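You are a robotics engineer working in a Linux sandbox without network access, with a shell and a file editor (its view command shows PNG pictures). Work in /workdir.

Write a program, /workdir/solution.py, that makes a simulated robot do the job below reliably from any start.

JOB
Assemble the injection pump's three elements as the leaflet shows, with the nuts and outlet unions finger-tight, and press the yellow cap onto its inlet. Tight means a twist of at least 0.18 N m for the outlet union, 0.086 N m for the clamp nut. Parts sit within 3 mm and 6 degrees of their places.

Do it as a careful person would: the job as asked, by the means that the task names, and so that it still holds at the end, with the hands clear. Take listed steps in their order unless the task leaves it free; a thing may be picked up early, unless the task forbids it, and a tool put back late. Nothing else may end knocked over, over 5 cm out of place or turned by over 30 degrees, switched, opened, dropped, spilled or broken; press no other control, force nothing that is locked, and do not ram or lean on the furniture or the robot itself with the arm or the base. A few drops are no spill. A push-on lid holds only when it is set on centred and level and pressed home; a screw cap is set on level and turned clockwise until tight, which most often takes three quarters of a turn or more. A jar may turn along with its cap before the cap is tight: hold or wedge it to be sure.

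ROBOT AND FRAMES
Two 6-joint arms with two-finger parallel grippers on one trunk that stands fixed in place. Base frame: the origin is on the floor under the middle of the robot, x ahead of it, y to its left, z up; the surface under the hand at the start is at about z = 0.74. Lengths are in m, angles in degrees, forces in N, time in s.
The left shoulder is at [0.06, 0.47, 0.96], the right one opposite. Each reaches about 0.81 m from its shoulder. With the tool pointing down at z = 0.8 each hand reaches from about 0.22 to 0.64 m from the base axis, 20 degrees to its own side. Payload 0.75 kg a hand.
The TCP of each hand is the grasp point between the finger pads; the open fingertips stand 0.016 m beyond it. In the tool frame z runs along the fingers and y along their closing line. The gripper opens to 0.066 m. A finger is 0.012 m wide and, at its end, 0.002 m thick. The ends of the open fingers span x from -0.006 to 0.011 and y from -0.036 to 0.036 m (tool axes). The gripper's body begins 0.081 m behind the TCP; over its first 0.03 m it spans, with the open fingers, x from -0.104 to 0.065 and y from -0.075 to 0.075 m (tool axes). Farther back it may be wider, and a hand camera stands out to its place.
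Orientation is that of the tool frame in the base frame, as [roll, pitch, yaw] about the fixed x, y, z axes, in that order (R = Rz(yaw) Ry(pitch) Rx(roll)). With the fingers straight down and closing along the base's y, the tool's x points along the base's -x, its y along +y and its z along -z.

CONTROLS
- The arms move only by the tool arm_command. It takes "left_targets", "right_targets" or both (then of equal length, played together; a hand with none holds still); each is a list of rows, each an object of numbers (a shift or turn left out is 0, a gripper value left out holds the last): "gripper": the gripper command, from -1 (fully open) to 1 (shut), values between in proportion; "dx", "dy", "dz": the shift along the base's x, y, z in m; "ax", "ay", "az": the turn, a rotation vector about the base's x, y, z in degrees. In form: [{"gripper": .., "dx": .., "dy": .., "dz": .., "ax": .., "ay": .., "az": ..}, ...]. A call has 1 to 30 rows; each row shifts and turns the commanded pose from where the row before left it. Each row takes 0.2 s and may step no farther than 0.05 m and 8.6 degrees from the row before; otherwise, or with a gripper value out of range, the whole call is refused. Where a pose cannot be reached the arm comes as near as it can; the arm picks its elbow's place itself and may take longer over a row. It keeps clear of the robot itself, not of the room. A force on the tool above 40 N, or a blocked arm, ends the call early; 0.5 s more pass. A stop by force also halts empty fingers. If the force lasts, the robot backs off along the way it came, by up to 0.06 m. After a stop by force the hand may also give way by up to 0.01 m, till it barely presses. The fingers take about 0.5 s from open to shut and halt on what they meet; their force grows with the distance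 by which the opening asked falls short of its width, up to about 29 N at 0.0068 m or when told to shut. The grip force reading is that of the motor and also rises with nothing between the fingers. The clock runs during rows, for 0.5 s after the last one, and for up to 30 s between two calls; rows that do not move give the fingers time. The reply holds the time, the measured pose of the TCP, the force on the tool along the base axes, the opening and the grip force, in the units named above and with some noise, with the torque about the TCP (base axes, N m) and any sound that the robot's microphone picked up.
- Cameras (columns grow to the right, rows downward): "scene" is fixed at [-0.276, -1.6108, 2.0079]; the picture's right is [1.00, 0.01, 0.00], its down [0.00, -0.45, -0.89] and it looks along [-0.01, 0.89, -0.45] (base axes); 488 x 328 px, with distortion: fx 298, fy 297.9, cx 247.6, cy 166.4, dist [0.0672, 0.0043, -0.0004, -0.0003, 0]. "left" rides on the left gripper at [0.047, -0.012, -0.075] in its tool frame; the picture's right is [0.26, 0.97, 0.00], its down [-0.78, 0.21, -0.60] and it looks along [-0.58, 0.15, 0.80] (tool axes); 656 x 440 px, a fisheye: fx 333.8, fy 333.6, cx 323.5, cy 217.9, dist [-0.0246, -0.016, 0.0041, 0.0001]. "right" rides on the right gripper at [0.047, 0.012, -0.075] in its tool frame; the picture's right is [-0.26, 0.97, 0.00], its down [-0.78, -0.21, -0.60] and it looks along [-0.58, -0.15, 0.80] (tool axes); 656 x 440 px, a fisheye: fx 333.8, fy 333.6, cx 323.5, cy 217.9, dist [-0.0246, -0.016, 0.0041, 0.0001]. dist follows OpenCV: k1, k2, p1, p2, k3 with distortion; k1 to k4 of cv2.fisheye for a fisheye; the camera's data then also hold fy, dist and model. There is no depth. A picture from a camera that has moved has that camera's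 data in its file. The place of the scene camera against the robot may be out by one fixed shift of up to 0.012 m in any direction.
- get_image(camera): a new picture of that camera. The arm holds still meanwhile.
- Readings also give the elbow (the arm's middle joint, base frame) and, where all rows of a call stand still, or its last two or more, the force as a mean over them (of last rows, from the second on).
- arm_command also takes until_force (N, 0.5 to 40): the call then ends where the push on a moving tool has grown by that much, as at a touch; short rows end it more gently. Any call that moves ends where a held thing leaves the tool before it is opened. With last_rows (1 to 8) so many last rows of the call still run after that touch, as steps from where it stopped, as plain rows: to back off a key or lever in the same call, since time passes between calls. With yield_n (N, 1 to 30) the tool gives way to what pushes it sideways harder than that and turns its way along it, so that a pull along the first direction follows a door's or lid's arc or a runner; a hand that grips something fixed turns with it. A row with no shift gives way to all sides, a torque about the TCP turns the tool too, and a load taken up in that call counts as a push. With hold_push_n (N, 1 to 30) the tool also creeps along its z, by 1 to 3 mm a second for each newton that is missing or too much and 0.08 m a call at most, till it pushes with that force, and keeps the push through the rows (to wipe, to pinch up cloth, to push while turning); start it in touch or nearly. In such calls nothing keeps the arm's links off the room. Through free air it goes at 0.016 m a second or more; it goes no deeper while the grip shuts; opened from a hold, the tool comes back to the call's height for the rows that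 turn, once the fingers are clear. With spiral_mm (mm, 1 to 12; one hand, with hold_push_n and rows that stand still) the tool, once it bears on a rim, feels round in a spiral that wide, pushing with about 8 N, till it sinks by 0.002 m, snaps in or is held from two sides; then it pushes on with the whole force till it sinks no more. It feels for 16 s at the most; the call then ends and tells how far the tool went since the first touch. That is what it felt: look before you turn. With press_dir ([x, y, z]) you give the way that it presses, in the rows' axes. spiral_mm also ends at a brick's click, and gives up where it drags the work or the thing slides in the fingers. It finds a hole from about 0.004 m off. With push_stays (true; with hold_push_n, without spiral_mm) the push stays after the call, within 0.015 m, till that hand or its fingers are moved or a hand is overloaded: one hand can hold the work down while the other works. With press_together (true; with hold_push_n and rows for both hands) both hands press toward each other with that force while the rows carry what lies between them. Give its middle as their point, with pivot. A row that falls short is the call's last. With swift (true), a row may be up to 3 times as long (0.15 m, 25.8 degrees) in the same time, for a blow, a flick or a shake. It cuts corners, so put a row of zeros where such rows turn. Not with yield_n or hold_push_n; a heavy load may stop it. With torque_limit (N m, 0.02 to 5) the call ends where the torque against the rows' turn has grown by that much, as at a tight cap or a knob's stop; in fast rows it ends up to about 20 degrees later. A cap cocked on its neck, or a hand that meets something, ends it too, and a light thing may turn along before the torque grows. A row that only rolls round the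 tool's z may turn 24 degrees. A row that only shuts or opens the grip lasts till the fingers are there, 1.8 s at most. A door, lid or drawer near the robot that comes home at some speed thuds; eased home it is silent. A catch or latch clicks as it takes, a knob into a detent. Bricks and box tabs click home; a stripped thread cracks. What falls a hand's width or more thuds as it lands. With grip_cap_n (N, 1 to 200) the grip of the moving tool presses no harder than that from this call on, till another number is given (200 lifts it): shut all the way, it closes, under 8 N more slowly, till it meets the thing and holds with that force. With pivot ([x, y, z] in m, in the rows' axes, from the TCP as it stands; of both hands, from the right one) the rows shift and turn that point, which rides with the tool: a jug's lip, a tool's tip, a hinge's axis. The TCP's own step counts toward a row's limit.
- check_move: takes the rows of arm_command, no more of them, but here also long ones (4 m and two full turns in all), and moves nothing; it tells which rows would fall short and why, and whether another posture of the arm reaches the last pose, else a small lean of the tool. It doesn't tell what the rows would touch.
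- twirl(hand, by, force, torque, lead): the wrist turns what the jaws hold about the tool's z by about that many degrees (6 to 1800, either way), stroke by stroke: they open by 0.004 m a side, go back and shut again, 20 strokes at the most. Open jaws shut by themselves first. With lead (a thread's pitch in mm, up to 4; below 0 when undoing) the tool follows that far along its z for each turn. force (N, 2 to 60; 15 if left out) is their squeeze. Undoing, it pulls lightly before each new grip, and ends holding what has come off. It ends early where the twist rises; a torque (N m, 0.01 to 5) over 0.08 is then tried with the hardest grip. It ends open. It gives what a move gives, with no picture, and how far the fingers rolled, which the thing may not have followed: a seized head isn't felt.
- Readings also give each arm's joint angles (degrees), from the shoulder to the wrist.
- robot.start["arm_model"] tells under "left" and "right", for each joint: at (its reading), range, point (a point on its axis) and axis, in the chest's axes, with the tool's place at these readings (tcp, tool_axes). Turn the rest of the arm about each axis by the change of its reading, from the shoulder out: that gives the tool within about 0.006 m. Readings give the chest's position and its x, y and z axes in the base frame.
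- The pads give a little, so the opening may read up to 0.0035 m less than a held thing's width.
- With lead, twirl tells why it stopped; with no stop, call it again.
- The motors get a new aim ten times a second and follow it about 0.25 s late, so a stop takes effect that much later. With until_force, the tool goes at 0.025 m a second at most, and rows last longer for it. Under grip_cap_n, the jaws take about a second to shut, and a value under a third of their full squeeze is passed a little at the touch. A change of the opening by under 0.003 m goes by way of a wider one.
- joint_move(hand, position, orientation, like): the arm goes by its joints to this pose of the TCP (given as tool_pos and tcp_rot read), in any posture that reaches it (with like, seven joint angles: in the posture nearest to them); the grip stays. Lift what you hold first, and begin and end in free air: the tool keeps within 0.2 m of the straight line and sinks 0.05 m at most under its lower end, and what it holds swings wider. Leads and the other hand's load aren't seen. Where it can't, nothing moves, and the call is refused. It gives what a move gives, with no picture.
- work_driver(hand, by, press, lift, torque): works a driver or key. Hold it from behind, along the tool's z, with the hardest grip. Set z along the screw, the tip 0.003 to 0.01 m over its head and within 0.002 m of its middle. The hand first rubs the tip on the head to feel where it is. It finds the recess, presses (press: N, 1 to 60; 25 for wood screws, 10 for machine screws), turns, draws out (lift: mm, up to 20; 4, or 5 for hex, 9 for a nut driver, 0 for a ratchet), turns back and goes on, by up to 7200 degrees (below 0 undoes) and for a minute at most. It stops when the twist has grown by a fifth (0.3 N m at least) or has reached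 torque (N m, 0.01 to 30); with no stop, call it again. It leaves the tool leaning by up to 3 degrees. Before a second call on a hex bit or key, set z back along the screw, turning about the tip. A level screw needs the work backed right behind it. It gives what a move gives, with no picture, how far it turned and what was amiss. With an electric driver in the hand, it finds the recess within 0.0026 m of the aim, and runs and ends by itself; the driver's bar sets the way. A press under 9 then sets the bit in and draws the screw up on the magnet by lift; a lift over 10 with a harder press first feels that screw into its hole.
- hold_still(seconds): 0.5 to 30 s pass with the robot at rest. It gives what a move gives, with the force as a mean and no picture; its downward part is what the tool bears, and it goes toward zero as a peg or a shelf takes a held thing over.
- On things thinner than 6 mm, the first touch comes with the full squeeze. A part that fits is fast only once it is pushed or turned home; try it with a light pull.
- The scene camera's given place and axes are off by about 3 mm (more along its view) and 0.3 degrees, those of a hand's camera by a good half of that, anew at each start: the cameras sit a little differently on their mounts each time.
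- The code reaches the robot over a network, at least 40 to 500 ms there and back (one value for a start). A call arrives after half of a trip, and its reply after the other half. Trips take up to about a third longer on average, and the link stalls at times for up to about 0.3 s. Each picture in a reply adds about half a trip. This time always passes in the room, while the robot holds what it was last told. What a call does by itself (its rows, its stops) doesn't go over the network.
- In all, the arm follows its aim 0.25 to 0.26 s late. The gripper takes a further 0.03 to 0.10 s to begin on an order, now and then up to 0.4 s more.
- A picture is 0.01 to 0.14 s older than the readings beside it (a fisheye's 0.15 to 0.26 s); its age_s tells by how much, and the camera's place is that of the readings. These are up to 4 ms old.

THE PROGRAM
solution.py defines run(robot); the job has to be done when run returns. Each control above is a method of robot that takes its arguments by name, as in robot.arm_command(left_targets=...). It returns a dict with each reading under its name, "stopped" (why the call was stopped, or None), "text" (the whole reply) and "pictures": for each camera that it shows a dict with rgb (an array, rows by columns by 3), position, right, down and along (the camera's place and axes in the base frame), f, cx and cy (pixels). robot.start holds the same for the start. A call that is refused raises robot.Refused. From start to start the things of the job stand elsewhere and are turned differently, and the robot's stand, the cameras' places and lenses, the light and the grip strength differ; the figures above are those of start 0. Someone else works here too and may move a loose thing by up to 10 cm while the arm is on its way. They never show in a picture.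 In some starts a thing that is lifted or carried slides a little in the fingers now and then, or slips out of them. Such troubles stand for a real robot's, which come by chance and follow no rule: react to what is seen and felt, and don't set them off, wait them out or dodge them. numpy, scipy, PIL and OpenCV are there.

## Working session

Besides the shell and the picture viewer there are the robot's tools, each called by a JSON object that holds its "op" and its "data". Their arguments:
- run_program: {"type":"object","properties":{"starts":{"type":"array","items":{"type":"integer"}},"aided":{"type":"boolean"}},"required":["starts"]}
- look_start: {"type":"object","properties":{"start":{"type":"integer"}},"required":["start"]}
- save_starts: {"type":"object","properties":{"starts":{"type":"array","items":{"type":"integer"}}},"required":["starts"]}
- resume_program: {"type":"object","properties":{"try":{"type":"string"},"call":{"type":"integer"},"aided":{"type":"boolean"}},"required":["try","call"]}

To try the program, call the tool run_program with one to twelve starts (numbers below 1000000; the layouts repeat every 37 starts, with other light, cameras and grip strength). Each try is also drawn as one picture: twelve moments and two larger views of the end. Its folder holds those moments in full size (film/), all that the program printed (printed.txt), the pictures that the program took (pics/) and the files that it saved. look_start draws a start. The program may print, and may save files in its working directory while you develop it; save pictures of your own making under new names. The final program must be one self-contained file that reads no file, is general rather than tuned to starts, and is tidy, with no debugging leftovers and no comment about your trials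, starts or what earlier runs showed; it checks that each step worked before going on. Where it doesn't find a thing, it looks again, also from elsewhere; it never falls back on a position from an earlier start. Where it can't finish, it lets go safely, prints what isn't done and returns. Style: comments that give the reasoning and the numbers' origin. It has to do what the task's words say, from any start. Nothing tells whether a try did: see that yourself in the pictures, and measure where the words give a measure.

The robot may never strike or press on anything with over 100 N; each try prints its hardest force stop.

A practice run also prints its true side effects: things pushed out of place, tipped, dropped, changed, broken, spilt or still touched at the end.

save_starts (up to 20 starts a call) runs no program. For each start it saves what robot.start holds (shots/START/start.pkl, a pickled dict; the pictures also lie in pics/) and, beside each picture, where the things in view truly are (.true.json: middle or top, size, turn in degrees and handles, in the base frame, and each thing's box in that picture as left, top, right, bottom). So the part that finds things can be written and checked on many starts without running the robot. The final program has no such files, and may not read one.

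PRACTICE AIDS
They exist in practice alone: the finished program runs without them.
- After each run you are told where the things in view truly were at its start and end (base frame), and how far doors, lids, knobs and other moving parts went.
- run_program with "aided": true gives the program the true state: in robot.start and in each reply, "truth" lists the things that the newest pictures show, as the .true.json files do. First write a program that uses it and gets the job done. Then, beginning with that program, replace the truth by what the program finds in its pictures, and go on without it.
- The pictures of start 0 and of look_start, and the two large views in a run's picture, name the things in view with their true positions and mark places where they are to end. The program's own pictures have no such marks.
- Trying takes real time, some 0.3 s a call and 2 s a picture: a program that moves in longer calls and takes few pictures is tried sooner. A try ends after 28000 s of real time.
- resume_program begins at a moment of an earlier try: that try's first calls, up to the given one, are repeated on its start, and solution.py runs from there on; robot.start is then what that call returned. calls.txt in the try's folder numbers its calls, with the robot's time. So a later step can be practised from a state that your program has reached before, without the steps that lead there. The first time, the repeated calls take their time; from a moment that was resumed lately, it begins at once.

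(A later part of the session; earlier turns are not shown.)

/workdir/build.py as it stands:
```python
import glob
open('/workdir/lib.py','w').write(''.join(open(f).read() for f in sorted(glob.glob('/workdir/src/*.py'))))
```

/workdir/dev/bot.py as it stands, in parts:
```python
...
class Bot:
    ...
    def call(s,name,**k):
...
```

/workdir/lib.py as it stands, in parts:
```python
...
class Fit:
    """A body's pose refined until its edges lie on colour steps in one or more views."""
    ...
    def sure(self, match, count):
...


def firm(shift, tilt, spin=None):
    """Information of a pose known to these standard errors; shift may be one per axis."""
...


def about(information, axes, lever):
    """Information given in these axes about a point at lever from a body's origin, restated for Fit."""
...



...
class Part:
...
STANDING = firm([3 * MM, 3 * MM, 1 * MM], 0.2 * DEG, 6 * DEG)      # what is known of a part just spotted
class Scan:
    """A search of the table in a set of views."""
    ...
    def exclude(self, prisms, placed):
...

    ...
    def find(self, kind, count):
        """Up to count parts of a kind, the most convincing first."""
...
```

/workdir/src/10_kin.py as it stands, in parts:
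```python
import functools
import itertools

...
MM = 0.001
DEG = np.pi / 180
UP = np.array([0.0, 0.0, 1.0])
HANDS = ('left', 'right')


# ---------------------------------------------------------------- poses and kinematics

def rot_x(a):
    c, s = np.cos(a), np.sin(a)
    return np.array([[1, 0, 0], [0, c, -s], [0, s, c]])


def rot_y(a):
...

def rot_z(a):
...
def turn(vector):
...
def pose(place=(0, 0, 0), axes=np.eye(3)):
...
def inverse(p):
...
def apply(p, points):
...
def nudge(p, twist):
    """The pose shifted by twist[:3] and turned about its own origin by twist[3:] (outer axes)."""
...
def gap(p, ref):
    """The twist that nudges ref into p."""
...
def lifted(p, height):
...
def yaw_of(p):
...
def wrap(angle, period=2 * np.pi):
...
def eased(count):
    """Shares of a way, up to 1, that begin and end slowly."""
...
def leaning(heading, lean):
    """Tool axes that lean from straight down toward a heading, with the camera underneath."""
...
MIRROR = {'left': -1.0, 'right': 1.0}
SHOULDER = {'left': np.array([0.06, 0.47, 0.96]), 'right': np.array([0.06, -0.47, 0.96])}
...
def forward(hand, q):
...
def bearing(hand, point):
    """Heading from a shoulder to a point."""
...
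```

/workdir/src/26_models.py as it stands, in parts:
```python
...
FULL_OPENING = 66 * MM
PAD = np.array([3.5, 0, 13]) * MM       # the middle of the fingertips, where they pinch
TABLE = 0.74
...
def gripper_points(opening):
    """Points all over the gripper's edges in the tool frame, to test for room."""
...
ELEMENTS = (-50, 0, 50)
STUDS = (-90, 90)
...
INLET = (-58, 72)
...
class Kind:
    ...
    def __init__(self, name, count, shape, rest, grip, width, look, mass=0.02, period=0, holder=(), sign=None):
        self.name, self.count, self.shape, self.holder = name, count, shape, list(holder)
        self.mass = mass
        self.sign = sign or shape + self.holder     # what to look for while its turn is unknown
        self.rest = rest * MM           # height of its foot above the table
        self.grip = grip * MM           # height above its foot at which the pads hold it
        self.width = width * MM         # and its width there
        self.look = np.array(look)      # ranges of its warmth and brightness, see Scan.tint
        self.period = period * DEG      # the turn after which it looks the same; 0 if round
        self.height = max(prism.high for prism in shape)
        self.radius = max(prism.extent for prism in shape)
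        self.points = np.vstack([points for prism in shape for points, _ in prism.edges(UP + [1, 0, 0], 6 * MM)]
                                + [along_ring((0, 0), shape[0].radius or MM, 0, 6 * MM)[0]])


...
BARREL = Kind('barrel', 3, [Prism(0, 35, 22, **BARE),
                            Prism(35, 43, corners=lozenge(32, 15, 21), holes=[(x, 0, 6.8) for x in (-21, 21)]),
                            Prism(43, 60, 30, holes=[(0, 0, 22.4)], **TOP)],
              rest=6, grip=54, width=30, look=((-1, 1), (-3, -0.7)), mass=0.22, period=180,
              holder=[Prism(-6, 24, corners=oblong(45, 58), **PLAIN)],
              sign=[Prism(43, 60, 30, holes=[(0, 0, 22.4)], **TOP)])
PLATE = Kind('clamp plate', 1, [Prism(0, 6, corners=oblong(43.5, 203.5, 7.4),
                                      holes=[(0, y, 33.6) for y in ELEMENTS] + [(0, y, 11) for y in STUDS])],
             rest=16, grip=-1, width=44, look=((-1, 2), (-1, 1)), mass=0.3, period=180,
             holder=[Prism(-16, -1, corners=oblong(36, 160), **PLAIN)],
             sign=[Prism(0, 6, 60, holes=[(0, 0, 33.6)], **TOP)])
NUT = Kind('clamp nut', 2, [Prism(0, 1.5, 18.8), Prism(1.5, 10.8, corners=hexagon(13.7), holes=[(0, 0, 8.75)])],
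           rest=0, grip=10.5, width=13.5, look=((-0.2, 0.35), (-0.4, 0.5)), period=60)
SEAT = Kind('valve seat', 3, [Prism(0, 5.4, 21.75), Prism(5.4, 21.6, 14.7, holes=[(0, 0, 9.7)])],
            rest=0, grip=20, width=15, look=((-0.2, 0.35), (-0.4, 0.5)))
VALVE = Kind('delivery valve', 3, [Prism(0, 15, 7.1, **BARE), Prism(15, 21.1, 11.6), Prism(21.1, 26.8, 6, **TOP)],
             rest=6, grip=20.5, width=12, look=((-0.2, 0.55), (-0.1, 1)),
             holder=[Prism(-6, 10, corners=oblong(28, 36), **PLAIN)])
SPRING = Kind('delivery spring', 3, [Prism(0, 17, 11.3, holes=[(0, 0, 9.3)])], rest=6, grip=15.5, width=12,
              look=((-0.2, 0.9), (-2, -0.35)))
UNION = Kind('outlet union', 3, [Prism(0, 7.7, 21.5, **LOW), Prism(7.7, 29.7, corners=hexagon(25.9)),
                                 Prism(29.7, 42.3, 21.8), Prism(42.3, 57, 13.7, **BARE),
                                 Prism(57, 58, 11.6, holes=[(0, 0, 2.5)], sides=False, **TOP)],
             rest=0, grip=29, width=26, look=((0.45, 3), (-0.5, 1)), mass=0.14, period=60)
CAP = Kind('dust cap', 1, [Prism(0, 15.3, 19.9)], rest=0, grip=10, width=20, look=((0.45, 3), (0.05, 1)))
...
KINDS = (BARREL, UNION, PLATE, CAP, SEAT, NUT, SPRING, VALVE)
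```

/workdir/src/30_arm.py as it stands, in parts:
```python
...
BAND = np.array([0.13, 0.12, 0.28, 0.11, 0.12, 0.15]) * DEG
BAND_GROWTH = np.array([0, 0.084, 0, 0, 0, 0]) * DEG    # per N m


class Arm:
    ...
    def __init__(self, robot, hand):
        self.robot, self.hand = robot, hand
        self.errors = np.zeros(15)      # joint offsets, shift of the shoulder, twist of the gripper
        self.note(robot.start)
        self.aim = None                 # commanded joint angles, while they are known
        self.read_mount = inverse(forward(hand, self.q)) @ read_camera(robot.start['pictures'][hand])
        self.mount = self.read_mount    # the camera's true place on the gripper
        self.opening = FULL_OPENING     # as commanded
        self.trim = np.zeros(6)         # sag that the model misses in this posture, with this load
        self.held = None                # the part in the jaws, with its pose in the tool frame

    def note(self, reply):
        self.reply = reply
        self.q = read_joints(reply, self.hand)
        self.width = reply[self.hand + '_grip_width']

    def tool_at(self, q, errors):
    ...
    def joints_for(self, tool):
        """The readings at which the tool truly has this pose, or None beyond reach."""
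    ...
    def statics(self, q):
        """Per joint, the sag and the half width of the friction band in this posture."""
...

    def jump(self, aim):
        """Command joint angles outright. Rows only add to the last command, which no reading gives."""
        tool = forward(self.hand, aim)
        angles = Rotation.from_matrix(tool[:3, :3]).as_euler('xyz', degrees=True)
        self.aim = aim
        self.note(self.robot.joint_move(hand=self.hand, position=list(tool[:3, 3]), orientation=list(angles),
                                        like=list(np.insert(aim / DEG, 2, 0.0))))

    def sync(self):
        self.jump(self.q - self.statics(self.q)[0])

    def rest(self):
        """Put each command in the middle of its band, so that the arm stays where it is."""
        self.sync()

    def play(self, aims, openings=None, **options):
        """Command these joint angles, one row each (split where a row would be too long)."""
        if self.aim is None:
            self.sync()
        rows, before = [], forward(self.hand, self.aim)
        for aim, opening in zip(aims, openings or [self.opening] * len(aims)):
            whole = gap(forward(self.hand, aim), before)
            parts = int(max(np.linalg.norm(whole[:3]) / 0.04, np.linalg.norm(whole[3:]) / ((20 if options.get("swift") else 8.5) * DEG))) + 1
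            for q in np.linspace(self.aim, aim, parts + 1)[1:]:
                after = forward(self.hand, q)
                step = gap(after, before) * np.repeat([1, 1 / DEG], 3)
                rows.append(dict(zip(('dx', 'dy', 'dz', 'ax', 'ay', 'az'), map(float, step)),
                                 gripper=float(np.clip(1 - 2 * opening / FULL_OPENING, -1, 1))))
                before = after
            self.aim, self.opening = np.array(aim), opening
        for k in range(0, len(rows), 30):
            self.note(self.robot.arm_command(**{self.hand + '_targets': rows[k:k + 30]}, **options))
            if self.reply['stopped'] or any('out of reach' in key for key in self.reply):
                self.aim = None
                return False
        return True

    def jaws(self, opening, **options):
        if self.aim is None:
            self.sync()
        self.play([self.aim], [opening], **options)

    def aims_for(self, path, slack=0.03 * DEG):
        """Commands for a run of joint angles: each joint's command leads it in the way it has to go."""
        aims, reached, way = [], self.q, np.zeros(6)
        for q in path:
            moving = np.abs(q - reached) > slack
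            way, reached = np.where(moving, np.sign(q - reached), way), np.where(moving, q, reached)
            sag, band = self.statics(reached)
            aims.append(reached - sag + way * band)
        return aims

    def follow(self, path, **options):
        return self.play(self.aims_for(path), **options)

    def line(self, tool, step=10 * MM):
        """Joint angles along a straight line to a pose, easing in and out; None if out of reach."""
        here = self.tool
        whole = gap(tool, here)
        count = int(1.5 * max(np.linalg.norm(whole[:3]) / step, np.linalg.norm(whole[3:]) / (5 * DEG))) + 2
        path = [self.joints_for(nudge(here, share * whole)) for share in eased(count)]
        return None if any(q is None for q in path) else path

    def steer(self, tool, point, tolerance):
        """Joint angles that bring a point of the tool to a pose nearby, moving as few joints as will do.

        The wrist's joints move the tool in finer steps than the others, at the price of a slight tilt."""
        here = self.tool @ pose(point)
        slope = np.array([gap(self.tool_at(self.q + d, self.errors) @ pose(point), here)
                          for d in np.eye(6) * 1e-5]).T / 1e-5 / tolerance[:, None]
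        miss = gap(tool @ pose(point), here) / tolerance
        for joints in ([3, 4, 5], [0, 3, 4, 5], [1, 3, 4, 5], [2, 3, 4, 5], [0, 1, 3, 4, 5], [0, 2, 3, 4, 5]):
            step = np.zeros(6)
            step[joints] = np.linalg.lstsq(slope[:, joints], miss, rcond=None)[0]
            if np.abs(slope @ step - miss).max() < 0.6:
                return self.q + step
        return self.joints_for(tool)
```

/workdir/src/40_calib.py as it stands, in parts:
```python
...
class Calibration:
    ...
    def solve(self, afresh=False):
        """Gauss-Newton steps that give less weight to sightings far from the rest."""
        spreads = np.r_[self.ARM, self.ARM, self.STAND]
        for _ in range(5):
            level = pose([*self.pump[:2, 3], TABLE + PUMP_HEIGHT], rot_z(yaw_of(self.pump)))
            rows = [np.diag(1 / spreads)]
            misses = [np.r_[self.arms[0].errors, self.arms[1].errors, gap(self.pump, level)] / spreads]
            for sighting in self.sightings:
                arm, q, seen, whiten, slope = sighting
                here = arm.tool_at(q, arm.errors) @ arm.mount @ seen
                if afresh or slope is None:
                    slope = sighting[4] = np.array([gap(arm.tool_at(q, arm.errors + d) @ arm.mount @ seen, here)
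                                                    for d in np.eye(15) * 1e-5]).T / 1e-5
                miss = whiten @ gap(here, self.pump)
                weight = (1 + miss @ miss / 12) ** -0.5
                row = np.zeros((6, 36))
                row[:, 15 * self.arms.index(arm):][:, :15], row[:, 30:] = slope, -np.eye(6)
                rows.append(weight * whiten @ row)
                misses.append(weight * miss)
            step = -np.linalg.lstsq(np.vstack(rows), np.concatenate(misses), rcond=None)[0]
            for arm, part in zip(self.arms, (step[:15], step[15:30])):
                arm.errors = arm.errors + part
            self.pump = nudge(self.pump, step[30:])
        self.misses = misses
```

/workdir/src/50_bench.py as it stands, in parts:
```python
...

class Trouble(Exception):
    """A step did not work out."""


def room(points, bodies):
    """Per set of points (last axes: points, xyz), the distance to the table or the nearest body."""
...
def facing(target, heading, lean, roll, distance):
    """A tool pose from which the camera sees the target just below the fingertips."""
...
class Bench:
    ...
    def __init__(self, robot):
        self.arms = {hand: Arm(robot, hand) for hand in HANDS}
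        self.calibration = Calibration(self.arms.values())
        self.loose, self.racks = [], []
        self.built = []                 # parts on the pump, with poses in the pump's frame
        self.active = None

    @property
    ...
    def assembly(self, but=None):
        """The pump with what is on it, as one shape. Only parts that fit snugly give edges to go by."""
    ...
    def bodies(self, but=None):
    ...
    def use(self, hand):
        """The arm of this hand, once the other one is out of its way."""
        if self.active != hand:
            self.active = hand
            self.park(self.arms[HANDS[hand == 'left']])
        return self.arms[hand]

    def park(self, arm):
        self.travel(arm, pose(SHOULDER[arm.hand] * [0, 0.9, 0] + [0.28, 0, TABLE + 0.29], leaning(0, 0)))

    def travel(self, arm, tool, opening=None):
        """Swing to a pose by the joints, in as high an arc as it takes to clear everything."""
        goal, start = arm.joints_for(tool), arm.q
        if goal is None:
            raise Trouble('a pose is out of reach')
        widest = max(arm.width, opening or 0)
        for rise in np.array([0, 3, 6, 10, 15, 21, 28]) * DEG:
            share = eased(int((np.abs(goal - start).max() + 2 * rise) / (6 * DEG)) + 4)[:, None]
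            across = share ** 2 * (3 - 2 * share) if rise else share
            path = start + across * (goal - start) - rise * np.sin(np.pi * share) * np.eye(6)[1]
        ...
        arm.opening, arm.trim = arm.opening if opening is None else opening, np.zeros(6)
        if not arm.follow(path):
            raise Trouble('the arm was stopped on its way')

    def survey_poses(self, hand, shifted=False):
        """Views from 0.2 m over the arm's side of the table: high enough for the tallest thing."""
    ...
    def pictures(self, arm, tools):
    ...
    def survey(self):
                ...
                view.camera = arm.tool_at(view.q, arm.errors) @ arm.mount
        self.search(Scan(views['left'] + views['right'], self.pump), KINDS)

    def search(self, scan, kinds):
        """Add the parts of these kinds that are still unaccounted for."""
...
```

View /workdir/runs/034_start0/film.png

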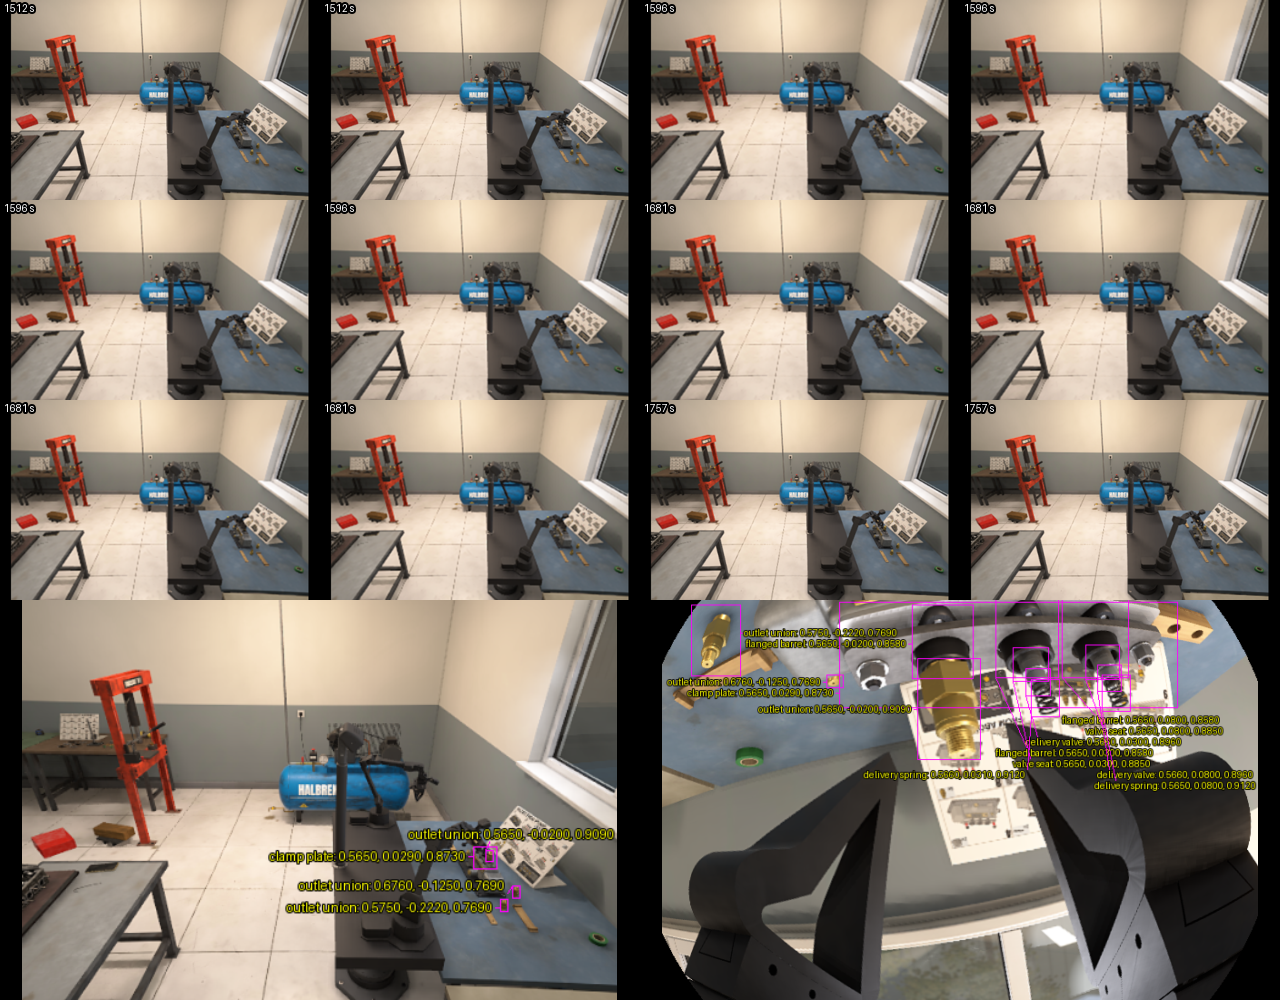

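```bash
cd /workdir; mkdir -p old; cp -r src old/src_ctx5; python3 - <<'EOF'
import re
def sub(f,a,b,n=1):
    s=open(f).read(); assert s.count(a)>=1,(f,a); open(f,'w').write(s.replace(a,b) if n==0 else s.replace(a,b,n))
sub('src/10_kin.py',"import functools\n","import collections\nimport functools\n")
sub('src/10_kin.py',"HANDS = ('left', 'right')\n","""HANDS = ('left', 'right')


class Trouble(Exception):
    \"\"\"A step did not work out.\"\"\"


def note(*words):
    pass
""")
sub('src/50_bench.py','''class Trouble(Exception):
    """A step did not work out."""


''','')
sub('src/40_calib.py',"        self.misses = misses\n","")
# arm: sounds, refusals, lost parts
sub('src/30_arm.py',"""        self.errors = np.zeros(15)      # joint offsets, shift of the shoulder, twist of the gripper
        self.note(robot.start)
""","""        self.errors = np.zeros(15)      # joint offsets, shift of the shoulder, twist of the gripper
        self.heard = ''                 # sounds since this was last cleared
        self.read(robot.start)
""")
sub('src/30_arm.py',"""        self.held = None                # the part in the jaws, with its pose in the tool frame

    def note(self, reply):
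        self.reply = reply
""","""        self.held = None                # the part in the jaws, with its pose in the tool frame
        self.parked = False

    def read(self, reply):
        self.reply = reply
        self.heard += str(reply.get('heard', ''))
""")
sub('src/30_arm.py',"""        self.aim = aim
        self.note(self.robot.joint_move(hand=self.hand, position=list(tool[:3, 3]), orientation=list(angles),
                                        like=list(np.insert(aim / DEG, 2, 0.0))))
""","""        self.order(self.robot.joint_move, hand=self.hand, position=list(tool[:3, 3]), orientation=list(angles),
                   like=list(np.insert(aim / DEG, 2, 0.0)))
        self.aim = aim
""")
sub('src/30_arm.py',"""    def jump(self, aim):
""","""    def order(self, control, **arguments):
        \"\"\"Make a call. It is trouble if the call is refused or cut short, or if the jaws lose their part.\"\"\"
        self.aim, self.parked = None, False
        try:
            self.read(control(**arguments))
        except self.robot.Refused as refusal:
            raise Trouble('a move was refused: %s' % refusal)
        if self.reply['stopped']:
            raise Trouble(self.reply['stopped'])
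        if self.held and self.width < EMPTY:
            raise Trouble('the %s slipped out' % self.held.kind.name)

    def jump(self, aim):
""")
sub('src/30_arm.py',"""    def sync(self):
        self.jump(self.q - self.statics(self.q)[0])

    def rest(self):
        \"\"\"Put each command in the middle of its band, so that the arm stays where it is.\"\"\"
        self.sync()
""","""    def rest(self):
        \"\"\"Put each command in the middle of its band, so that the arm stays where it is.\"\"\"
        self.jump(self.q - self.statics(self.q)[0])
""")
s=open('src/30_arm.py').read()
a=s.index("    def play("); b=s.index("    def aims_for")
s=s[:a]+'''    def play(self, aims, openings=None, **options):
        """Command these joint angles, one row each (split where a row would be too long)."""
        if self.aim is None:
            self.rest()
        rows, last, before = [], self.aim, forward(self.hand, self.aim)
        longest = np.array([40 * MM, (20 if options.get('swift') else 8.5) * DEG])
        for aim, self.opening in zip(aims, openings or [self.opening] * len(aims)):
            whole = np.linalg.norm(gap(forward(self.hand, aim), before).reshape(2, 3), axis=1)
            for last in np.linspace(last, aim, int((whole / longest).max()) + 2)[1:]:
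                after = forward(self.hand, last)
                step = gap(after, before) * np.repeat([1, 1 / DEG], 3)
                rows.append(dict(zip(('dx', 'dy', 'dz', 'ax', 'ay', 'az'), map(float, step)),
                                 gripper=float(np.clip(1 - 2 * self.opening / FULL_OPENING, -1, 1))))
                before = after
        for k in range(0, len(rows), 30):
            self.order(self.robot.arm_command, **{self.hand + '_targets': rows[k:k + 30]}, **options)
        # The robot shortens a command that it cannot reach, and it moves one that presses by itself.
        if 'hold_push_n' not in options and not any('out of reach' in key for key in self.reply):
            self.aim = last

    def jaws(self, opening):
        if self.aim is None:
            self.rest()
        self.play([self.aim], [opening])

    def press(self, force):
        self.rest()
        self.play([self.aim] * 8, hold_push_n=force, press_dir=[0, 0, -1])

'''+s[b:]
s=s.replace("""    def follow(self, path, **options):
        return self.play(self.aims_for(path), **options)

    def line(self, tool, step=10 * MM):
        \"\"\"Joint angles along a straight line to a pose, easing in and out; None if out of reach.\"\"\"
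""","""    def path_for(self, tools):
        path = [self.joints_for(tool) for tool in tools]
        if any(q is None for q in path):
            raise Trouble('a pose is out of reach')
        return path

    def follow(self, path):
        self.play(self.aims_for(path))

    def glide(self, tool, step=10 * MM):
        \"\"\"Move along a straight line to a pose, easing in and out.\"\"\"
""").replace("""        path = [self.joints_for(nudge(here, share * whole)) for share in eased(count)]
        return None if any(q is None for q in path) else path
""","""        self.follow(self.path_for(nudge(here, share * whole) for share in eased(count)))
""").replace("""        return self.joints_for(tool)
""","""        return self.path_for([tool])[0]

    def hone(self, tool, point, aside, high, radius=0):
        \"\"\"Bring a point of the tool, and what lies within a radius of it, to its place.

        Every move scatters by 0.5 mm, so it may take a few.\"\"\"
        tolerance = np.r_[aside, aside, high, [min(1 * DEG, aside / (radius + MM))] * 3]
        for _ in range(4):
            miss = gap(tool @ pose(point), self.tool @ pose(point))
            note('hone', miss * U6)
            if np.linalg.norm([*miss[:2], miss[5] * radius]) < aside and abs(miss[2]) < high:
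                return
            before, goal = self.q, self.steer(tool, point, tolerance)
            self.follow([goal])
            # Part of a miss comes back every time, so a part of it is allowed for from now on.
            self.trim = self.trim + 0.4 * (self.q - goal) * (goal != before)
""").replace("BAND_GROWTH = np.array([0, 0.084, 0, 0, 0, 0]) * DEG    # per N m\n","BAND_GROWTH = np.array([0, 0.084, 0, 0, 0, 0]) * DEG    # per N m\nEMPTY = 3 * MM                  # jaws nearer than this hold nothing\n")
open('src/30_arm.py','w').write(s)

sub('src/50_bench.py',"""        self.active = None
""","")
sub('src/50_bench.py',"""        if self.active != hand:
            self.active = hand
            self.park(self.arms[HANDS[hand == 'left']])
        return self.arms[hand]

    def park(self, arm):
        self.travel(arm, pose(SHOULDER[arm.hand] * [0, 0.9, 0] + [0.28, 0, TABLE + 0.29], leaning(0, 0)))
""","""        self.park(self.other(self.arms[hand]))
        return self.arms[hand]

    def other(self, arm):
        return self.arms[HANDS[arm.hand == 'left']]

    def park(self, arm):
        if not arm.parked:
            self.travel(arm, pose(SHOULDER[arm.hand] * [0, 0.9, 0] + [0.28, 0, TABLE + 0.29], leaning(0, 0)))
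            arm.parked = True
""")
sub('src/50_bench.py',"""        goal, start = arm.joints_for(tool), arm.q
        if goal is None:
            raise Trouble('a pose is out of reach')
""","""        goal, start = arm.path_for([tool])[0], arm.q
""")
sub('src/50_bench.py',"""        if not arm.follow(path):
            raise Trouble('the arm was stopped on its way')
""","""        note('travel', rise / DEG, (free - np.minimum(needed, 25 * MM)).min() / MM) if rise > 0.3 else None
        arm.follow(path)
""")
s=open('src/50_bench.py').read()
a=s.index("    def search(self, scan, kinds):")
s=s[:a].replace("self.search(Scan(views['left'] + views['right'], self.pump), KINDS)","self.search(views['left'] + views['right'])")+'''    def missing(self):
        """Per kind, how many parts are unaccounted for."""
        known = self.loose + self.built + [arm.held for arm in self.arms.values() if arm.held]
        counts = {kind: kind.count - sum(part.kind is kind for part in known) for kind in KINDS}
        return {kind: count for kind, count in counts.items() if count > 0}

    def search(self, views):
        scan = Scan(views, self.pump)
        for prisms, placed in [(part.kind.shape + part.kind.holder, part.pose) for part in self.loose]:
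            scan.exclude(prisms, placed)
        for kind, count in self.missing().items():
            for part in scan.find(kind, count):
                note('found', kind.name, part.pose[:3, 3] / MM) if self.built else None
                self.loose.append(part)
                if kind.holder:
                    self.racks.append((kind.holder, part.pose))

    def hunt(self, near):
        """Look for what is missing, in ever more pictures, beginning with those nearest to a point."""
        posts = [(hand, tool) for hand in HANDS for tool in self.survey_poses(hand) + self.survey_poses(hand, True)]
        posts.sort(key=lambda post: np.linalg.norm(post[1][:2, 3] - near[:2] - [0.02, 0]))
        views = []
        for batch in (posts[:4], posts[4:12], posts[12:]):
            if self.missing():
                for hand, tool in sorted(batch, key=lambda post: post[0]):
                    views += self.pictures(self.use(hand), [tool])
                self.search(views)
'''
open('src/50_bench.py','w').write(s)
EOF
cat > src/55_plan.py <<'EOF'


# ---------------------------------------------------------------- choosing how to grip

SPARE = 14 * MM         # how much wider than a part the jaws open
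STAND_OFF = 65 * MM     # from here the camera sees a part whole, just below the fingertips
STROKE = 60 * DEG       # from one pair of a hexagon's flats to the next

# grip: the tool's pose in the part's frame. heading: the tool's at the goal, None where the part's turn is set.
Plan = collections.namedtuple('Plan', 'merit arm part grip lean heading')


def best(plans):
    return max(plans, key=lambda plan: plan.merit, default=Plan(-np.inf, *[None] * 5))


def pinch(kind, placed, axes):
    """The tool pose with these axes whose pads hold a part at its grip height."""
    return pose(apply(placed, kind.grip * UP) - axes @ PAD, axes)


def backed(tool, distance):
    return tool @ pose((0, 0, -distance))


def upright(placed):
    return pose(placed[:3, 3], rot_z(yaw_of(placed)))


def heading_of(tool):
    return np.arctan2(-tool[0, 1], tool[1, 1])


def plate_grips():
    """Grips across the plate between two of its holes, each with what speaks against it.

    The hand leans along the plate, and a little to the side to keep the shoulder off its stop."""
    for offset, lean, side in itertools.product((-22, -25), (46, 42, 50), (12, 8, 16, 20)):
        grip = pose((0, offset * MM, PLATE.grip), rot_y(-side * DEG) @ leaning(90 * DEG, lean * DEG)) @ pose(-PAD)
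        yield grip, (abs(offset + 22) + abs(lean - 46) + abs(side - 12)) / 3


class Planner(Bench):
    """Rates ways to pick a part up and put it down."""

    def merit(self, arm, tools, opening, but=None):
        """How good a set of poses is: room for the gripper up to 8 mm, and elbow and wrist well bent."""
        joints = [arm.joints_for(tool) for tool in tools]
        if not all(map(comfortable, joints)):
            return -np.inf
        free = room(np.array([apply(tool, gripper_points(round(opening, 3))) for tool in tools]), self.bodies(but))
        return (min(free.min(), 8 * MM) / MM + min(min(q[2] for q in joints) / DEG - 50, 0) / 5
                + min(min(q[4] for q in joints) / DEG - 30, 0) / 8)

    def rate(self, arm, part, tool, rise=45 * MM, sweep=0):
        """Merit of a grip, with the ways there and away and with a sweep round the part's axis."""
        pad = pose(apply(tool, PAD))
        tools = [tool, backed(tool, 20 * MM), backed(tool, STAND_OFF), lifted(tool, rise)]
        tools += [pad @ pose(axes=rot_z(share * sweep)) @ inverse(pad) @ tool
                  for share in (-0.5, -0.25, 0.25, 0.5) if sweep]
        swing = wrap(heading_of(tool) - bearing(arm.hand, tool[:3, 3])) * (part.kind is not PLATE)
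        return self.merit(arm, tools, part.kind.width + SPARE, part) - abs(swing) / (40 * DEG)

    def pick_headings(self, arm, part):
        kind, ahead = part.kind, bearing(arm.hand, part.pose[:3, 3])
        if kind.period == STROKE:       # the jaws must meet a hexagon's flats
            return ahead + wrap(yaw_of(part.pose) - ahead, STROKE) + np.arange(-2, 3) * STROKE
        return ahead + np.arange(-100, 101, 12.5) * DEG

    def plan(self, arm, part, goal, rise=30 * MM, sweep=0):
        """The best way for an arm to take a part to a goal. Its merit is below zero if there is no good one."""
        def option(pick, put, against, grip, lean, heading):
            return Plan(min(pick, put) + (pick + put) / 4 - against, arm, part, grip, lean, heading)

        kind, options = part.kind, []
        if kind.keyed:      # of its two like ends, let the one point ahead that needs less turning
            part.pose = part.pose @ pose(axes=rot_z(np.pi * round(wrap(yaw_of(goal) - yaw_of(part.pose)) / np.pi)))
        if kind is PLATE:
            return best(option(self.rate(arm, part, part.pose @ grip), self.rate(arm, part, goal @ grip, rise) + 5,
                               against, grip, 0, None) for grip, against in plate_grips())
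        for lean in np.arange(15, 56, 5) * DEG:
            against = lean / (15 * DEG) - 2     # the steeper the camera looks down, the better it sees into holes
            headings = bearing(arm.hand, goal[:3, 3]) + np.arange(-40, 41, 5) * DEG
            tools = [pinch(kind, goal, leaning(heading, lean)) for heading in headings]
            puts = np.array([self.rate(arm, part, tool, rise, sweep) for tool in tools])
            if kind.keyed:
                grips = [(inverse(goal) @ tool, put) for tool, put in zip(tools, puts) if put > -3]
                options += [option(self.rate(arm, part, part.pose @ grip), put, against, grip, lean, None)
                            for grip, put in grips]
            elif puts.max() > -3:
                tools = [pinch(kind, part.pose, leaning(heading, lean)) for heading in self.pick_headings(arm, part)]
                options += [option(self.rate(arm, part, tool), puts.max(), against, inverse(part.pose) @ tool, lean,
                                   headings[puts.argmax()]) for tool in tools]
        return best(options)

    def free_spot(self, but=None):
        """A bare spot on the table in front of the pump, where both arms reach well."""
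        def clearance(spot):
            return min([0.09] + [np.linalg.norm(part.pose[:2, 3] - spot[:2, 3]) - part.kind.radius
                                 for part in self.loose if part is not but])

        spots = [pose((x, y, TABLE), self.pump[:3, :3]) for y in (0.02, -0.02, 0.06, -0.07, 0.11, -0.12)
                 for x in (0.38, 0.35)]
        return upright(max(spots, key=clearance))
EOF
cat > src/60_handle.py <<'EOF'


# ---------------------------------------------------------------- picking a part up and putting it in

class Place:
    """Where a part belongs, in the pump's frame. Given in mm, kept in m.

    entry: the height above its home at which it can first touch something.
    stop: the height at which it is let go, or at which its thread takes."""

    def __init__(self, kind, x, y, z, entry, stop, pitch=0):
        self.kind, self.pose = kind, pose(np.array([x, y, z]) * MM)
        self.entry, self.stop, self.pitch = entry * MM, stop * MM, pitch * MM
        self.name = kind.name + (' at y = %d mm' % y if kind.count > 1 else '')


def tilt_of(placed):
    return np.arccos(np.clip(placed[2, 2], -1, 1))


class Hands(Planner):
    """The moves that handle one part."""

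    def inspect(self, view, part):
        """A loose part's pose, measured anew close up."""
        others = [body for body in self.bodies(part) if body[0] is not part.kind.holder]
        fit = Fit([view], part.kind.shape + part.kind.holder, part.pose, STANDING, others, reaches=(8, 5, 3, 2, 2))
        note('inspect', gap(fit.pose, part.pose) * U6, fit.match, fit.count, Truth(view, part.kind, fit.pose, self))
        if not fit.sure(0.42, 15):
            self.loose.remove(part)
            raise Trouble('the %s is no longer where it was' % part.kind.name)
        return pose(fit.pose[:3, 3], rot_z(yaw_of(fit.pose if part.kind.period else part.pose)))

    def fetch(self, plan):
        arm, part, kind = self.use(plan.arm.hand), plan.part, plan.part.kind
        note('fetch', arm.hand, kind.name, plan.merit, plan.lean / DEG, (plan.heading or 0) / DEG)
        self.focus = part.pose[:3, 3]
        self.travel(arm, backed(part.pose @ plan.grip, STAND_OFF), kind.width + SPARE)
        part.pose = self.inspect(arm.look(), part)
        tool = part.pose @ plan.grip
        arm.glide(lifted(tool, 1 * MM), 7 * MM)
        arm.hone(tool, PAD, 1.2 * MM, 1.5 * MM)
        arm.rest()
        arm.jaws(0)
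        note('closed', arm.width / MM, gap(arm.tool, tool) * U6)
        self.loose.remove(part)
        if not -3.5 * MM < arm.width - kind.width < 2.5 * MM:      # the pads give by up to 3.5 mm
            raise Trouble('the jaws did not close on the %s as they should' % kind.name)
        held = inverse(arm.tool) @ part.pose
        held[1, 3] -= apply(held, apply(plan.grip, PAD))[1]         # the jaws have centred it
        arm.held = Part(kind, held)
        arm.glide(lifted(arm.tool, 40 * MM), 4 * MM)
        self.in_hand(arm, arm.look())
        return arm

    def in_hand(self, arm, view):
        """Measure the held part. Between the pads it can slide, and swing about their closing line."""
        kind, expected = arm.held.kind, arm.tool @ arm.held.pose
        across, pad = arm.tool[:3, 1], apply(arm.tool, PAD)
        axes = np.c_[np.cross(across, expected[:3, 2]), across, expected[:3, 2]]
        prior = about(np.diag(1 / np.array([1 * MM, 0.25 * MM, 1.5 * MM, 1 * DEG, 2 * DEG, 2 * DEG]) ** 2),
                      axes, pad - expected[:3, 3])
        fit = Fit([view], kind.shape, expected, prior, reaches=(6, 4, 3, 2, 2))
        note('in hand', gap(fit.pose, expected) * U6, fit.match, fit.count, Truth(view, kind, fit.pose, self))
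        if fit.match < 0.55:
            slides = [pose(pad + axes @ [x * MM, 0, z * MM], turn(across * swing * DEG)) @ pose(-pad) @ expected
                      for x in (-3, 0, 3) for z in (-8, -4, 0, 4) for swing in (-18, -9, 0, 9, 18)]
            slid = max((Fit([view], kind.shape, start, prior, reaches=(6, 4, 3, 2)) for start in slides),
                       key=lambda fit: fit.match)
            note('  slid', gap(slid.pose, expected) * U6, slid.match, slid.count)
            fit = slid if slid.match > fit.match + 0.08 else fit
        if fit.sure(0.4, 15):
            arm.held.pose = inverse(arm.tool) @ fit.pose
        return fit.sure(0.4, 15)

    def pump_in(self, view, others=()):
        """The pump's pose as this picture has it, which cancels what is left of the arm's errors here."""
        fit = Fit([view], self.assembly(), self.pump, firm(1.5 * MM, 0.15 * DEG), others, reaches=(6, 4, 3, 2))
        note('pump', gap(fit.pose, self.pump) * U6, fit.match, fit.count)
        return fit.pose if fit.sure(0.4, 60) else self.pump

    def watch(self, arm):
        """A picture of the pump's top from the other hand."""
        eye, middle = self.other(arm), self.pump[:3, 3] + 30 * MM * UP
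        heading = bearing(eye.hand, middle) - MIRROR[eye.hand] * 15 * DEG
        return self.pictures(eye, [facing(middle, heading, 35 * DEG, 0, 0.24)])[0]

    def gauge(self, arm, place):
        """Measure the held part against the pump. Gives its home, as this arm has to go there."""
        kind, expected = place.kind, arm.tool @ arm.held.pose
        if kind is PLATE:       # it hides the pump from the hand that holds it
            view = self.watch(arm)
            pump = self.pump_in(view, [(kind.shape, expected)])
            fits = [Fit([view], kind.shape, nudge(expected, np.r_[0, y, z, 0, 0, 0] * MM), firm(2 * MM, 1 * DEG),
                        [(self.assembly(), pump)]) for y in (0, -3, 3) for z in (0, -3, 3)]
            fit = max(fits, key=lambda fit: fit.match)
            note('watched', gap(self.pump @ inverse(pump) @ fit.pose, expected) * U6, fit.match, Truth(view, kind, fit.pose, self))
            if not fit.sure(0.4, 100):
                raise Trouble('the plate was not seen above the pump')
            arm.held.pose = inverse(arm.tool) @ self.pump @ inverse(pump) @ fit.pose
            return self.pump @ place.pose
        view = arm.look()
        self.in_hand(arm, view)
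        return self.pump_in(view, [(kind.shape, arm.tool @ arm.held.pose)]) @ place.pose

    def holding(self, arm, goal, heading):
        """The tool pose that holds the part upright at a goal: turned as that is, or for this heading."""
        tool = inverse(arm.held.pose)
        return (goal if heading is None else pose(goal[:3, 3], rot_z(heading - heading_of(tool)))) @ tool

    def set_down(self, arm, spot, heading):
        """Stand the held part on the table."""
        kind, self.focus = arm.held.kind, spot[:3, 3]
        self.travel(arm, lifted(self.holding(arm, spot, heading), 30 * MM))
        self.in_hand(arm, arm.look())
        arm.glide(lifted(self.holding(arm, spot, heading), -2.5 * MM), 4 * MM)
        arm.rest()
        placed = upright(arm.tool @ arm.held.pose)
        note('down', gap(placed, spot) * U6)
        placed[2, 3] = TABLE
        self.let_go(arm, kind)
        self.loose.append(Part(kind, placed))

    def let_go(self, arm, kind):
        arm.rest()
        arm.held = None
        arm.jaws(kind.width + SPARE)
        arm.glide(backed(arm.tool, STAND_OFF))

    def insert(self, arm, place, heading):
        """Lower the held part to its stop. Gives its home as this arm sees it."""
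        def tool(height):
            return self.holding(arm, lifted(home, height), heading)

        kind, home = place.kind, self.pump @ place.pose
        self.focus = home[:3, 3]
        self.travel(arm, tool(place.entry + 30 * MM))
        for _ in range(3):
            arm.glide(tool(place.entry + 8 * MM), 7 * MM)
            home = self.gauge(arm, place)
            if self.merit(arm, [tool(place.stop)], arm.width) < -6:
                raise Trouble('the %s sits badly in the jaws' % kind.name)
            arm.hone(tool(place.entry + 4 * MM), arm.held.pose[:3, 3], 0.6 * MM, 2 * MM, kind.radius * kind.keyed)
            if self.sink(arm, place, home, tool):
                return home
        raise Trouble('the %s does not go in' % kind.name)

    def sink(self, arm, place, home, tool):
        """Go down in stages, so that a part caught on a rim bears a few newtons only, and rub it free."""
        def height():
            return (arm.tool @ arm.held.pose)[2, 3] - home[2, 3]

        radii, goal, lowest = [1 * MM, 1.7 * MM, 2.4 * MM], place.entry + 1 * MM, place.stop - 2 * MM
        while goal > lowest:
            goal = max(goal - 11 * MM, lowest)
            arm.glide(tool(goal), 2.5 * MM)
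            note('  at', goal / MM, gap(arm.tool @ arm.held.pose, home)[:5] * U6[:5])
            while height() > goal + 4.5 * MM:
                if not radii:
                    return False
                self.rub(arm, tool(max(goal - 1 * MM, height() - 6 * MM)), radii.pop(0))
                arm.glide(tool(goal - 1 * MM), 2.5 * MM)
                note('  rubbed', gap(arm.tool @ arm.held.pose, home)[:5] * U6[:5])
        return True

    def rub(self, arm, tool, radius):
        """Move the held part round in a small circle, turning it a little to and fro."""
        foot = pose(apply(tool, arm.held.pose[:3, 3]))
        twist = min(radius / arm.held.kind.radius, 3 * DEG) * arm.held.kind.keyed
        moves = [pose(radius * rot_z(a)[:, 0], rot_z(twist * np.sin(2.5 * a))) for a in np.arange(12) * 45 * DEG]
        arm.follow(arm.path_for(foot @ move @ inverse(foot) @ tool for move in moves))

    def locate(self, view, place):
        """The part's pose in the pump's frame if it is anywhere between its entry and its home, or None."""
        kind = place.kind
        pump = self.pump_in(view, [(kind.shape, self.pump @ place.pose)])
        others, prior = [(self.assembly(), pump)], firm([1 * MM, 1 * MM, 2 * MM], 3 * DEG, 8 * DEG)
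        turns = np.arange(4) * STROKE / 4 if kind.period == STROKE else [0]
        fits = [Fit([view], kind.shape, pump @ lifted(place.pose, height) @ pose(axes=rot_z(yaw)), prior, others,
                    reaches=(6, 4, 3, 2))
                for height in np.arange(0, place.entry + 2 * MM, 3 * MM) for yaw in turns]
        fit = max(fits, key=lambda fit: fit.match * (fit.count >= 15))
        note('locate', gap(inverse(pump) @ fit.pose, place.pose) * U6, fit.match, fit.count, Truth(view, kind, fit.pose, self))
        return inverse(pump) @ fit.pose if fit.sure(0.45, 15) else None

    def swing(self, arm, kind, placed, lean, first, last, rows):
        shares = (eased(rows) + np.linspace(0, 1, rows + 1)[1:]) / 2
        return arm.path_for(pinch(kind, placed, leaning(heading, lean)) for heading in first + (last - first) * shares)

    def stroke(self, arm, kind, placed, lean, heading, share=1.0):
        """Open, swing back to a heading, shut, and turn by a share of a stroke, all in one call."""
        arm.rest()
        back = self.swing(arm, kind, placed, lean, heading_of(arm.tool), heading, 5)
        on = self.swing(arm, kind, placed, lean, heading, heading - share * STROKE, int(1 + 5 * share))
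        arm.play([arm.aim] + arm.aims_for(back + back[-1:] * 3 + on),
                 [kind.width + 11 * MM] * 8 + [0] * (len(on) + 1), swift=True)

    def run_down(self, arm, place, home, lean, heading, height):
        """Turn a nut or union down its thread, flat by flat, from a height. Tells whether it came tight.

        The arm leans too far to use its roll joint, so the whole hand swings round the thread. When the
        part stops, its corners force the jaws apart, which takes the full grip times the length of a flat:
        0.2 N m for the nut and 0.4 N m for the union, twice what is asked."""
        kind, first, stuck = place.kind, heading + STROKE / 2, 0
        for _ in range(int(6 * height / place.pitch) + 14):
            height = max(height - place.pitch / 6, 0)
            placed, thirds = lifted(home, height), height < 0.4 * MM
            self.stroke(arm, kind, placed, lean, first, 1 / 3 if thirds else 1)
            widths = [arm.width]
            torques = [arm.reply[arm.hand + '_torque'][2]]
            for share in (1 / 3, 2 / 3) if thirds else ():
                arm.follow(self.swing(arm, kind, placed, lean, first - share * STROKE,
                                      first - (share + 1 / 3) * STROKE, 4))
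                widths.append(arm.width)
                torques.append(arm.reply[arm.hand + '_torque'][2])
            note('~', height / MM, np.array(widths) / MM, np.array(torques) * 100, (apply(arm.tool, PAD)[2] - home[2, 3] - kind.grip) / MM, Truth(arm, kind, home, self))
            if not 0.85 < min(widths) / kind.width < 1.3:
                return False        # the jaws are not on the hexagon
            stuck = stuck + 1 if np.ptp(widths) > 0.55 * MM else 0
            if stuck == 2:
                return True
        return False
EOF
cat > src/70_job.py <<'EOF'


# ---------------------------------------------------------------- the job

# The leaflet's order. The middle union goes first, while its neighbours are not yet in the way.
PLACES = ([Place(BARREL, 0, y, -36, entry=36, stop=0) for y in ELEMENTS]
          + [Place(PLATE, 0, 0, 7, entry=23, stop=5)]
          + [Place(NUT, 0, y, 13, entry=16, stop=8.7, pitch=1.25) for y in STUDS]
          + [Place(SEAT, 0, y, 11, entry=13, stop=5) for y in ELEMENTS]
          + [Place(VALVE, 0, y, 19, entry=14, stop=2) for y in ELEMENTS]
          + [Place(SPRING, 0, y, 40, entry=6, stop=0) for y in ELEMENTS[::-1]]
          + [Place(UNION, 0, y, 17, entry=41, stop=6, pitch=1.5) for y in (0, -50, 50)]
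          + [Place(CAP, *INLET, -16, entry=14, stop=6)])


class Job(Hands):
    def bring(self, place):
        """Pick up a part for a place with an arm that can put it there. Gives the plan followed."""
        kind, home = place.kind, self.pump @ place.pose
        goal = lifted(home, 0 if place.pitch else place.stop)
        rise, sweep = place.entry + 12 * MM, STROKE if place.pitch else 0
        for _ in range(4):
            parts = [part for part in self.loose if part.kind is kind]
            if not parts:
                raise Trouble('no %s was found' % kind.name)
            plan = best(self.plan(arm, part, goal, rise, sweep) for arm in self.arms.values() for part in parts)
            note('plan', plan.merit)
            if plan.merit < 2:
                detour = self.detour(parts)
                if detour.merit > max(plan.merit, 0):
                    self.set_down(self.fetch(detour), self.free_spot(), detour.heading)
                    continue
            if plan.merit < -3:
                break
            self.fetch(plan)
            return plan
        raise Trouble('no %s can be gripped' % kind.name)

    def detour(self, parts):
        """A plan to take one of these parts, or else a neighbour in its way, to the middle of the table."""
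        def apart(one, other):
            return np.linalg.norm(one[:2, 3] - other[:2, 3])

        near = sorted((other for other in self.loose if other not in parts and not other.kind.holder),
                      key=lambda other: min(apart(other.pose, part.pose) for part in parts))
        for chosen in ([part for part in parts if part.kind is not PLATE], near[:1]):
            plan = best(self.plan(arm, part, self.free_spot(part)) for arm in self.arms.values() for part in chosen
                        if apart(part.pose, self.free_spot(part)) > 30 * MM)
            if plan.merit > 0:
                break
        return plan

    def screw(self, arm, place, home, plan):
        """Start the held part on its thread, and turn it until it is tight and seen to be down."""
        kind, height = place.kind, place.stop
        arm.follow(arm.path_for(self.holding(arm, lifted(home, height - 3 * MM), plan.heading - share * STROKE / 2)
                                for share in eased(8)))
        arm.held = None
        for _ in range(4):
            tight = self.run_down(arm, place, home, plan.lean, plan.heading, height)
            self.let_go(arm, kind)
            seen = self.locate(arm.look(), place)
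            if seen is None or tight and seen[2, 3] < place.pose[2, 3] + 1.5 * MM:
                return
            height = max(seen[2, 3] - place.pose[2, 3], 0)
            arm.glide(pinch(kind, lifted(home, height), leaning(plan.heading, plan.lean)), 7 * MM)
        raise Trouble('the %s does not come tight' % kind.name)

    def snap_on(self, arm):
        """Press the cap until it is heard to snap home."""
        for force in (3, 6, 10):
            if 'snap' not in arm.heard:
                arm.press(force)
                note('pressed', force, arm.heard)
        self.let_go(arm, CAP)
        note('heard', arm.heard)
        return arm.heard.rfind('snap') > arm.heard.rfind('pop')

    def confirm(self, arm, place, fast=True):
        """See that a part which was let go sits in its place. One that sits high counts as loose again."""
        kind, seen = place.kind, None
        for look in (lambda: self.watch(arm) if kind is PLATE else arm.look(), lambda: self.step_back(arm, place)):
            seen = self.locate(look(), place)
            if seen is not None and fast and np.linalg.norm(gap(seen, place.pose)[:3]) < 2.8 * MM:
                self.built.append(Part(kind, pose(place.pose[:3, 3], rot_z(yaw_of(seen) * (not kind.keyed)))))
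                return
        if seen is not None:
            self.loose.append(Part(kind, upright(self.pump @ seen)))
        raise Trouble('the %s is not in its place' % kind.name)

    def step_back(self, arm, place):
        """A picture of a place from another side."""
        middle = apply(self.pump @ place.pose, place.kind.height * UP)
        heading = bearing(arm.hand, middle) + MIRROR[arm.hand] * 15 * DEG
        return self.pictures(self.use(arm.hand), [facing(middle, heading, 35 * DEG, 0, 0.19)])[0]

    def attempt(self, place):
        plan = self.bring(place)
        arm, fast = plan.arm, True
        arm.heard = ''
        home = self.insert(arm, place, plan.heading)
        if place.pitch:
            self.screw(arm, place, home, plan)
        elif place.kind is CAP:
            fast = self.snap_on(arm)
        else:
            self.let_go(arm, place.kind)
        self.confirm(arm, place, fast)

    def clear_hands(self):
        """After trouble: put down what is still held, and get the hands away from whatever they were at."""
        for arm in self.arms.values():
            if arm.parked:
                continue
            held, arm.held = arm.held, None
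            if held:
                arm.jaws(0)
            if held and arm.width > EMPTY:
                arm.held = held
            else:
                self.focus = apply(arm.tool, PAD) if held else self.focus
                arm.jaws(min(arm.width + SPARE, FULL_OPENING))
            arm.glide(lifted(arm.tool, 50 * MM) if arm.held else backed(arm.tool, 40 * MM), 4 * MM)
        for arm in self.arms.values():
            if arm.held:
                spot = self.free_spot()
                self.set_down(self.use(arm.hand), spot, bearing(arm.hand, spot[:3, 3]))

    def mount(self, place):
        for again in range(5):
            try:
                if again:
                    self.clear_hands()
                if again or not any(part.kind is place.kind for part in self.loose):
                    self.hunt(self.focus)
                return self.attempt(place)
            except Trouble as trouble:
                print('%s: %s' % (place.name, trouble))
                note_trouble(self)
        raise Trouble('the %s could not be fitted' % place.name)


def run(robot):
    job, places = Job(robot), list(PLACES)
    try:
        job.survey()
        job.hunt(job.focus)
        while places:
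            job.mount(places[0])
            places.pop(0)
    except Trouble as trouble:
        print('Stopped: %s. Not done: %s.' % (trouble, ', '.join(place.name for place in places)))
EOF
python3 - <<'EOF'
def sub(f,a,b,n=1):
    s=open(f).read(); assert s.count(a)>=1,(f,a); open(f,'w').write(s.replace(a,b,n))
sub('/workdir/src/26_models.py',"        self.height = max(","        self.keyed = period == 180      # whether its turn matters on the pump\n        self.height = max(")
sub('/workdir/src/50_bench.py',"        self.built = []                 # parts on the pump, with poses in the pump's frame\n","        self.built = []                 # parts on the pump, with poses in the pump's frame\n        self.focus = np.array([0.5, 0, TABLE])      # where the work last was, and a search begins\n")
EOF
python3 build.py; python3 -c "import lib"
```

```text
(no output)
```

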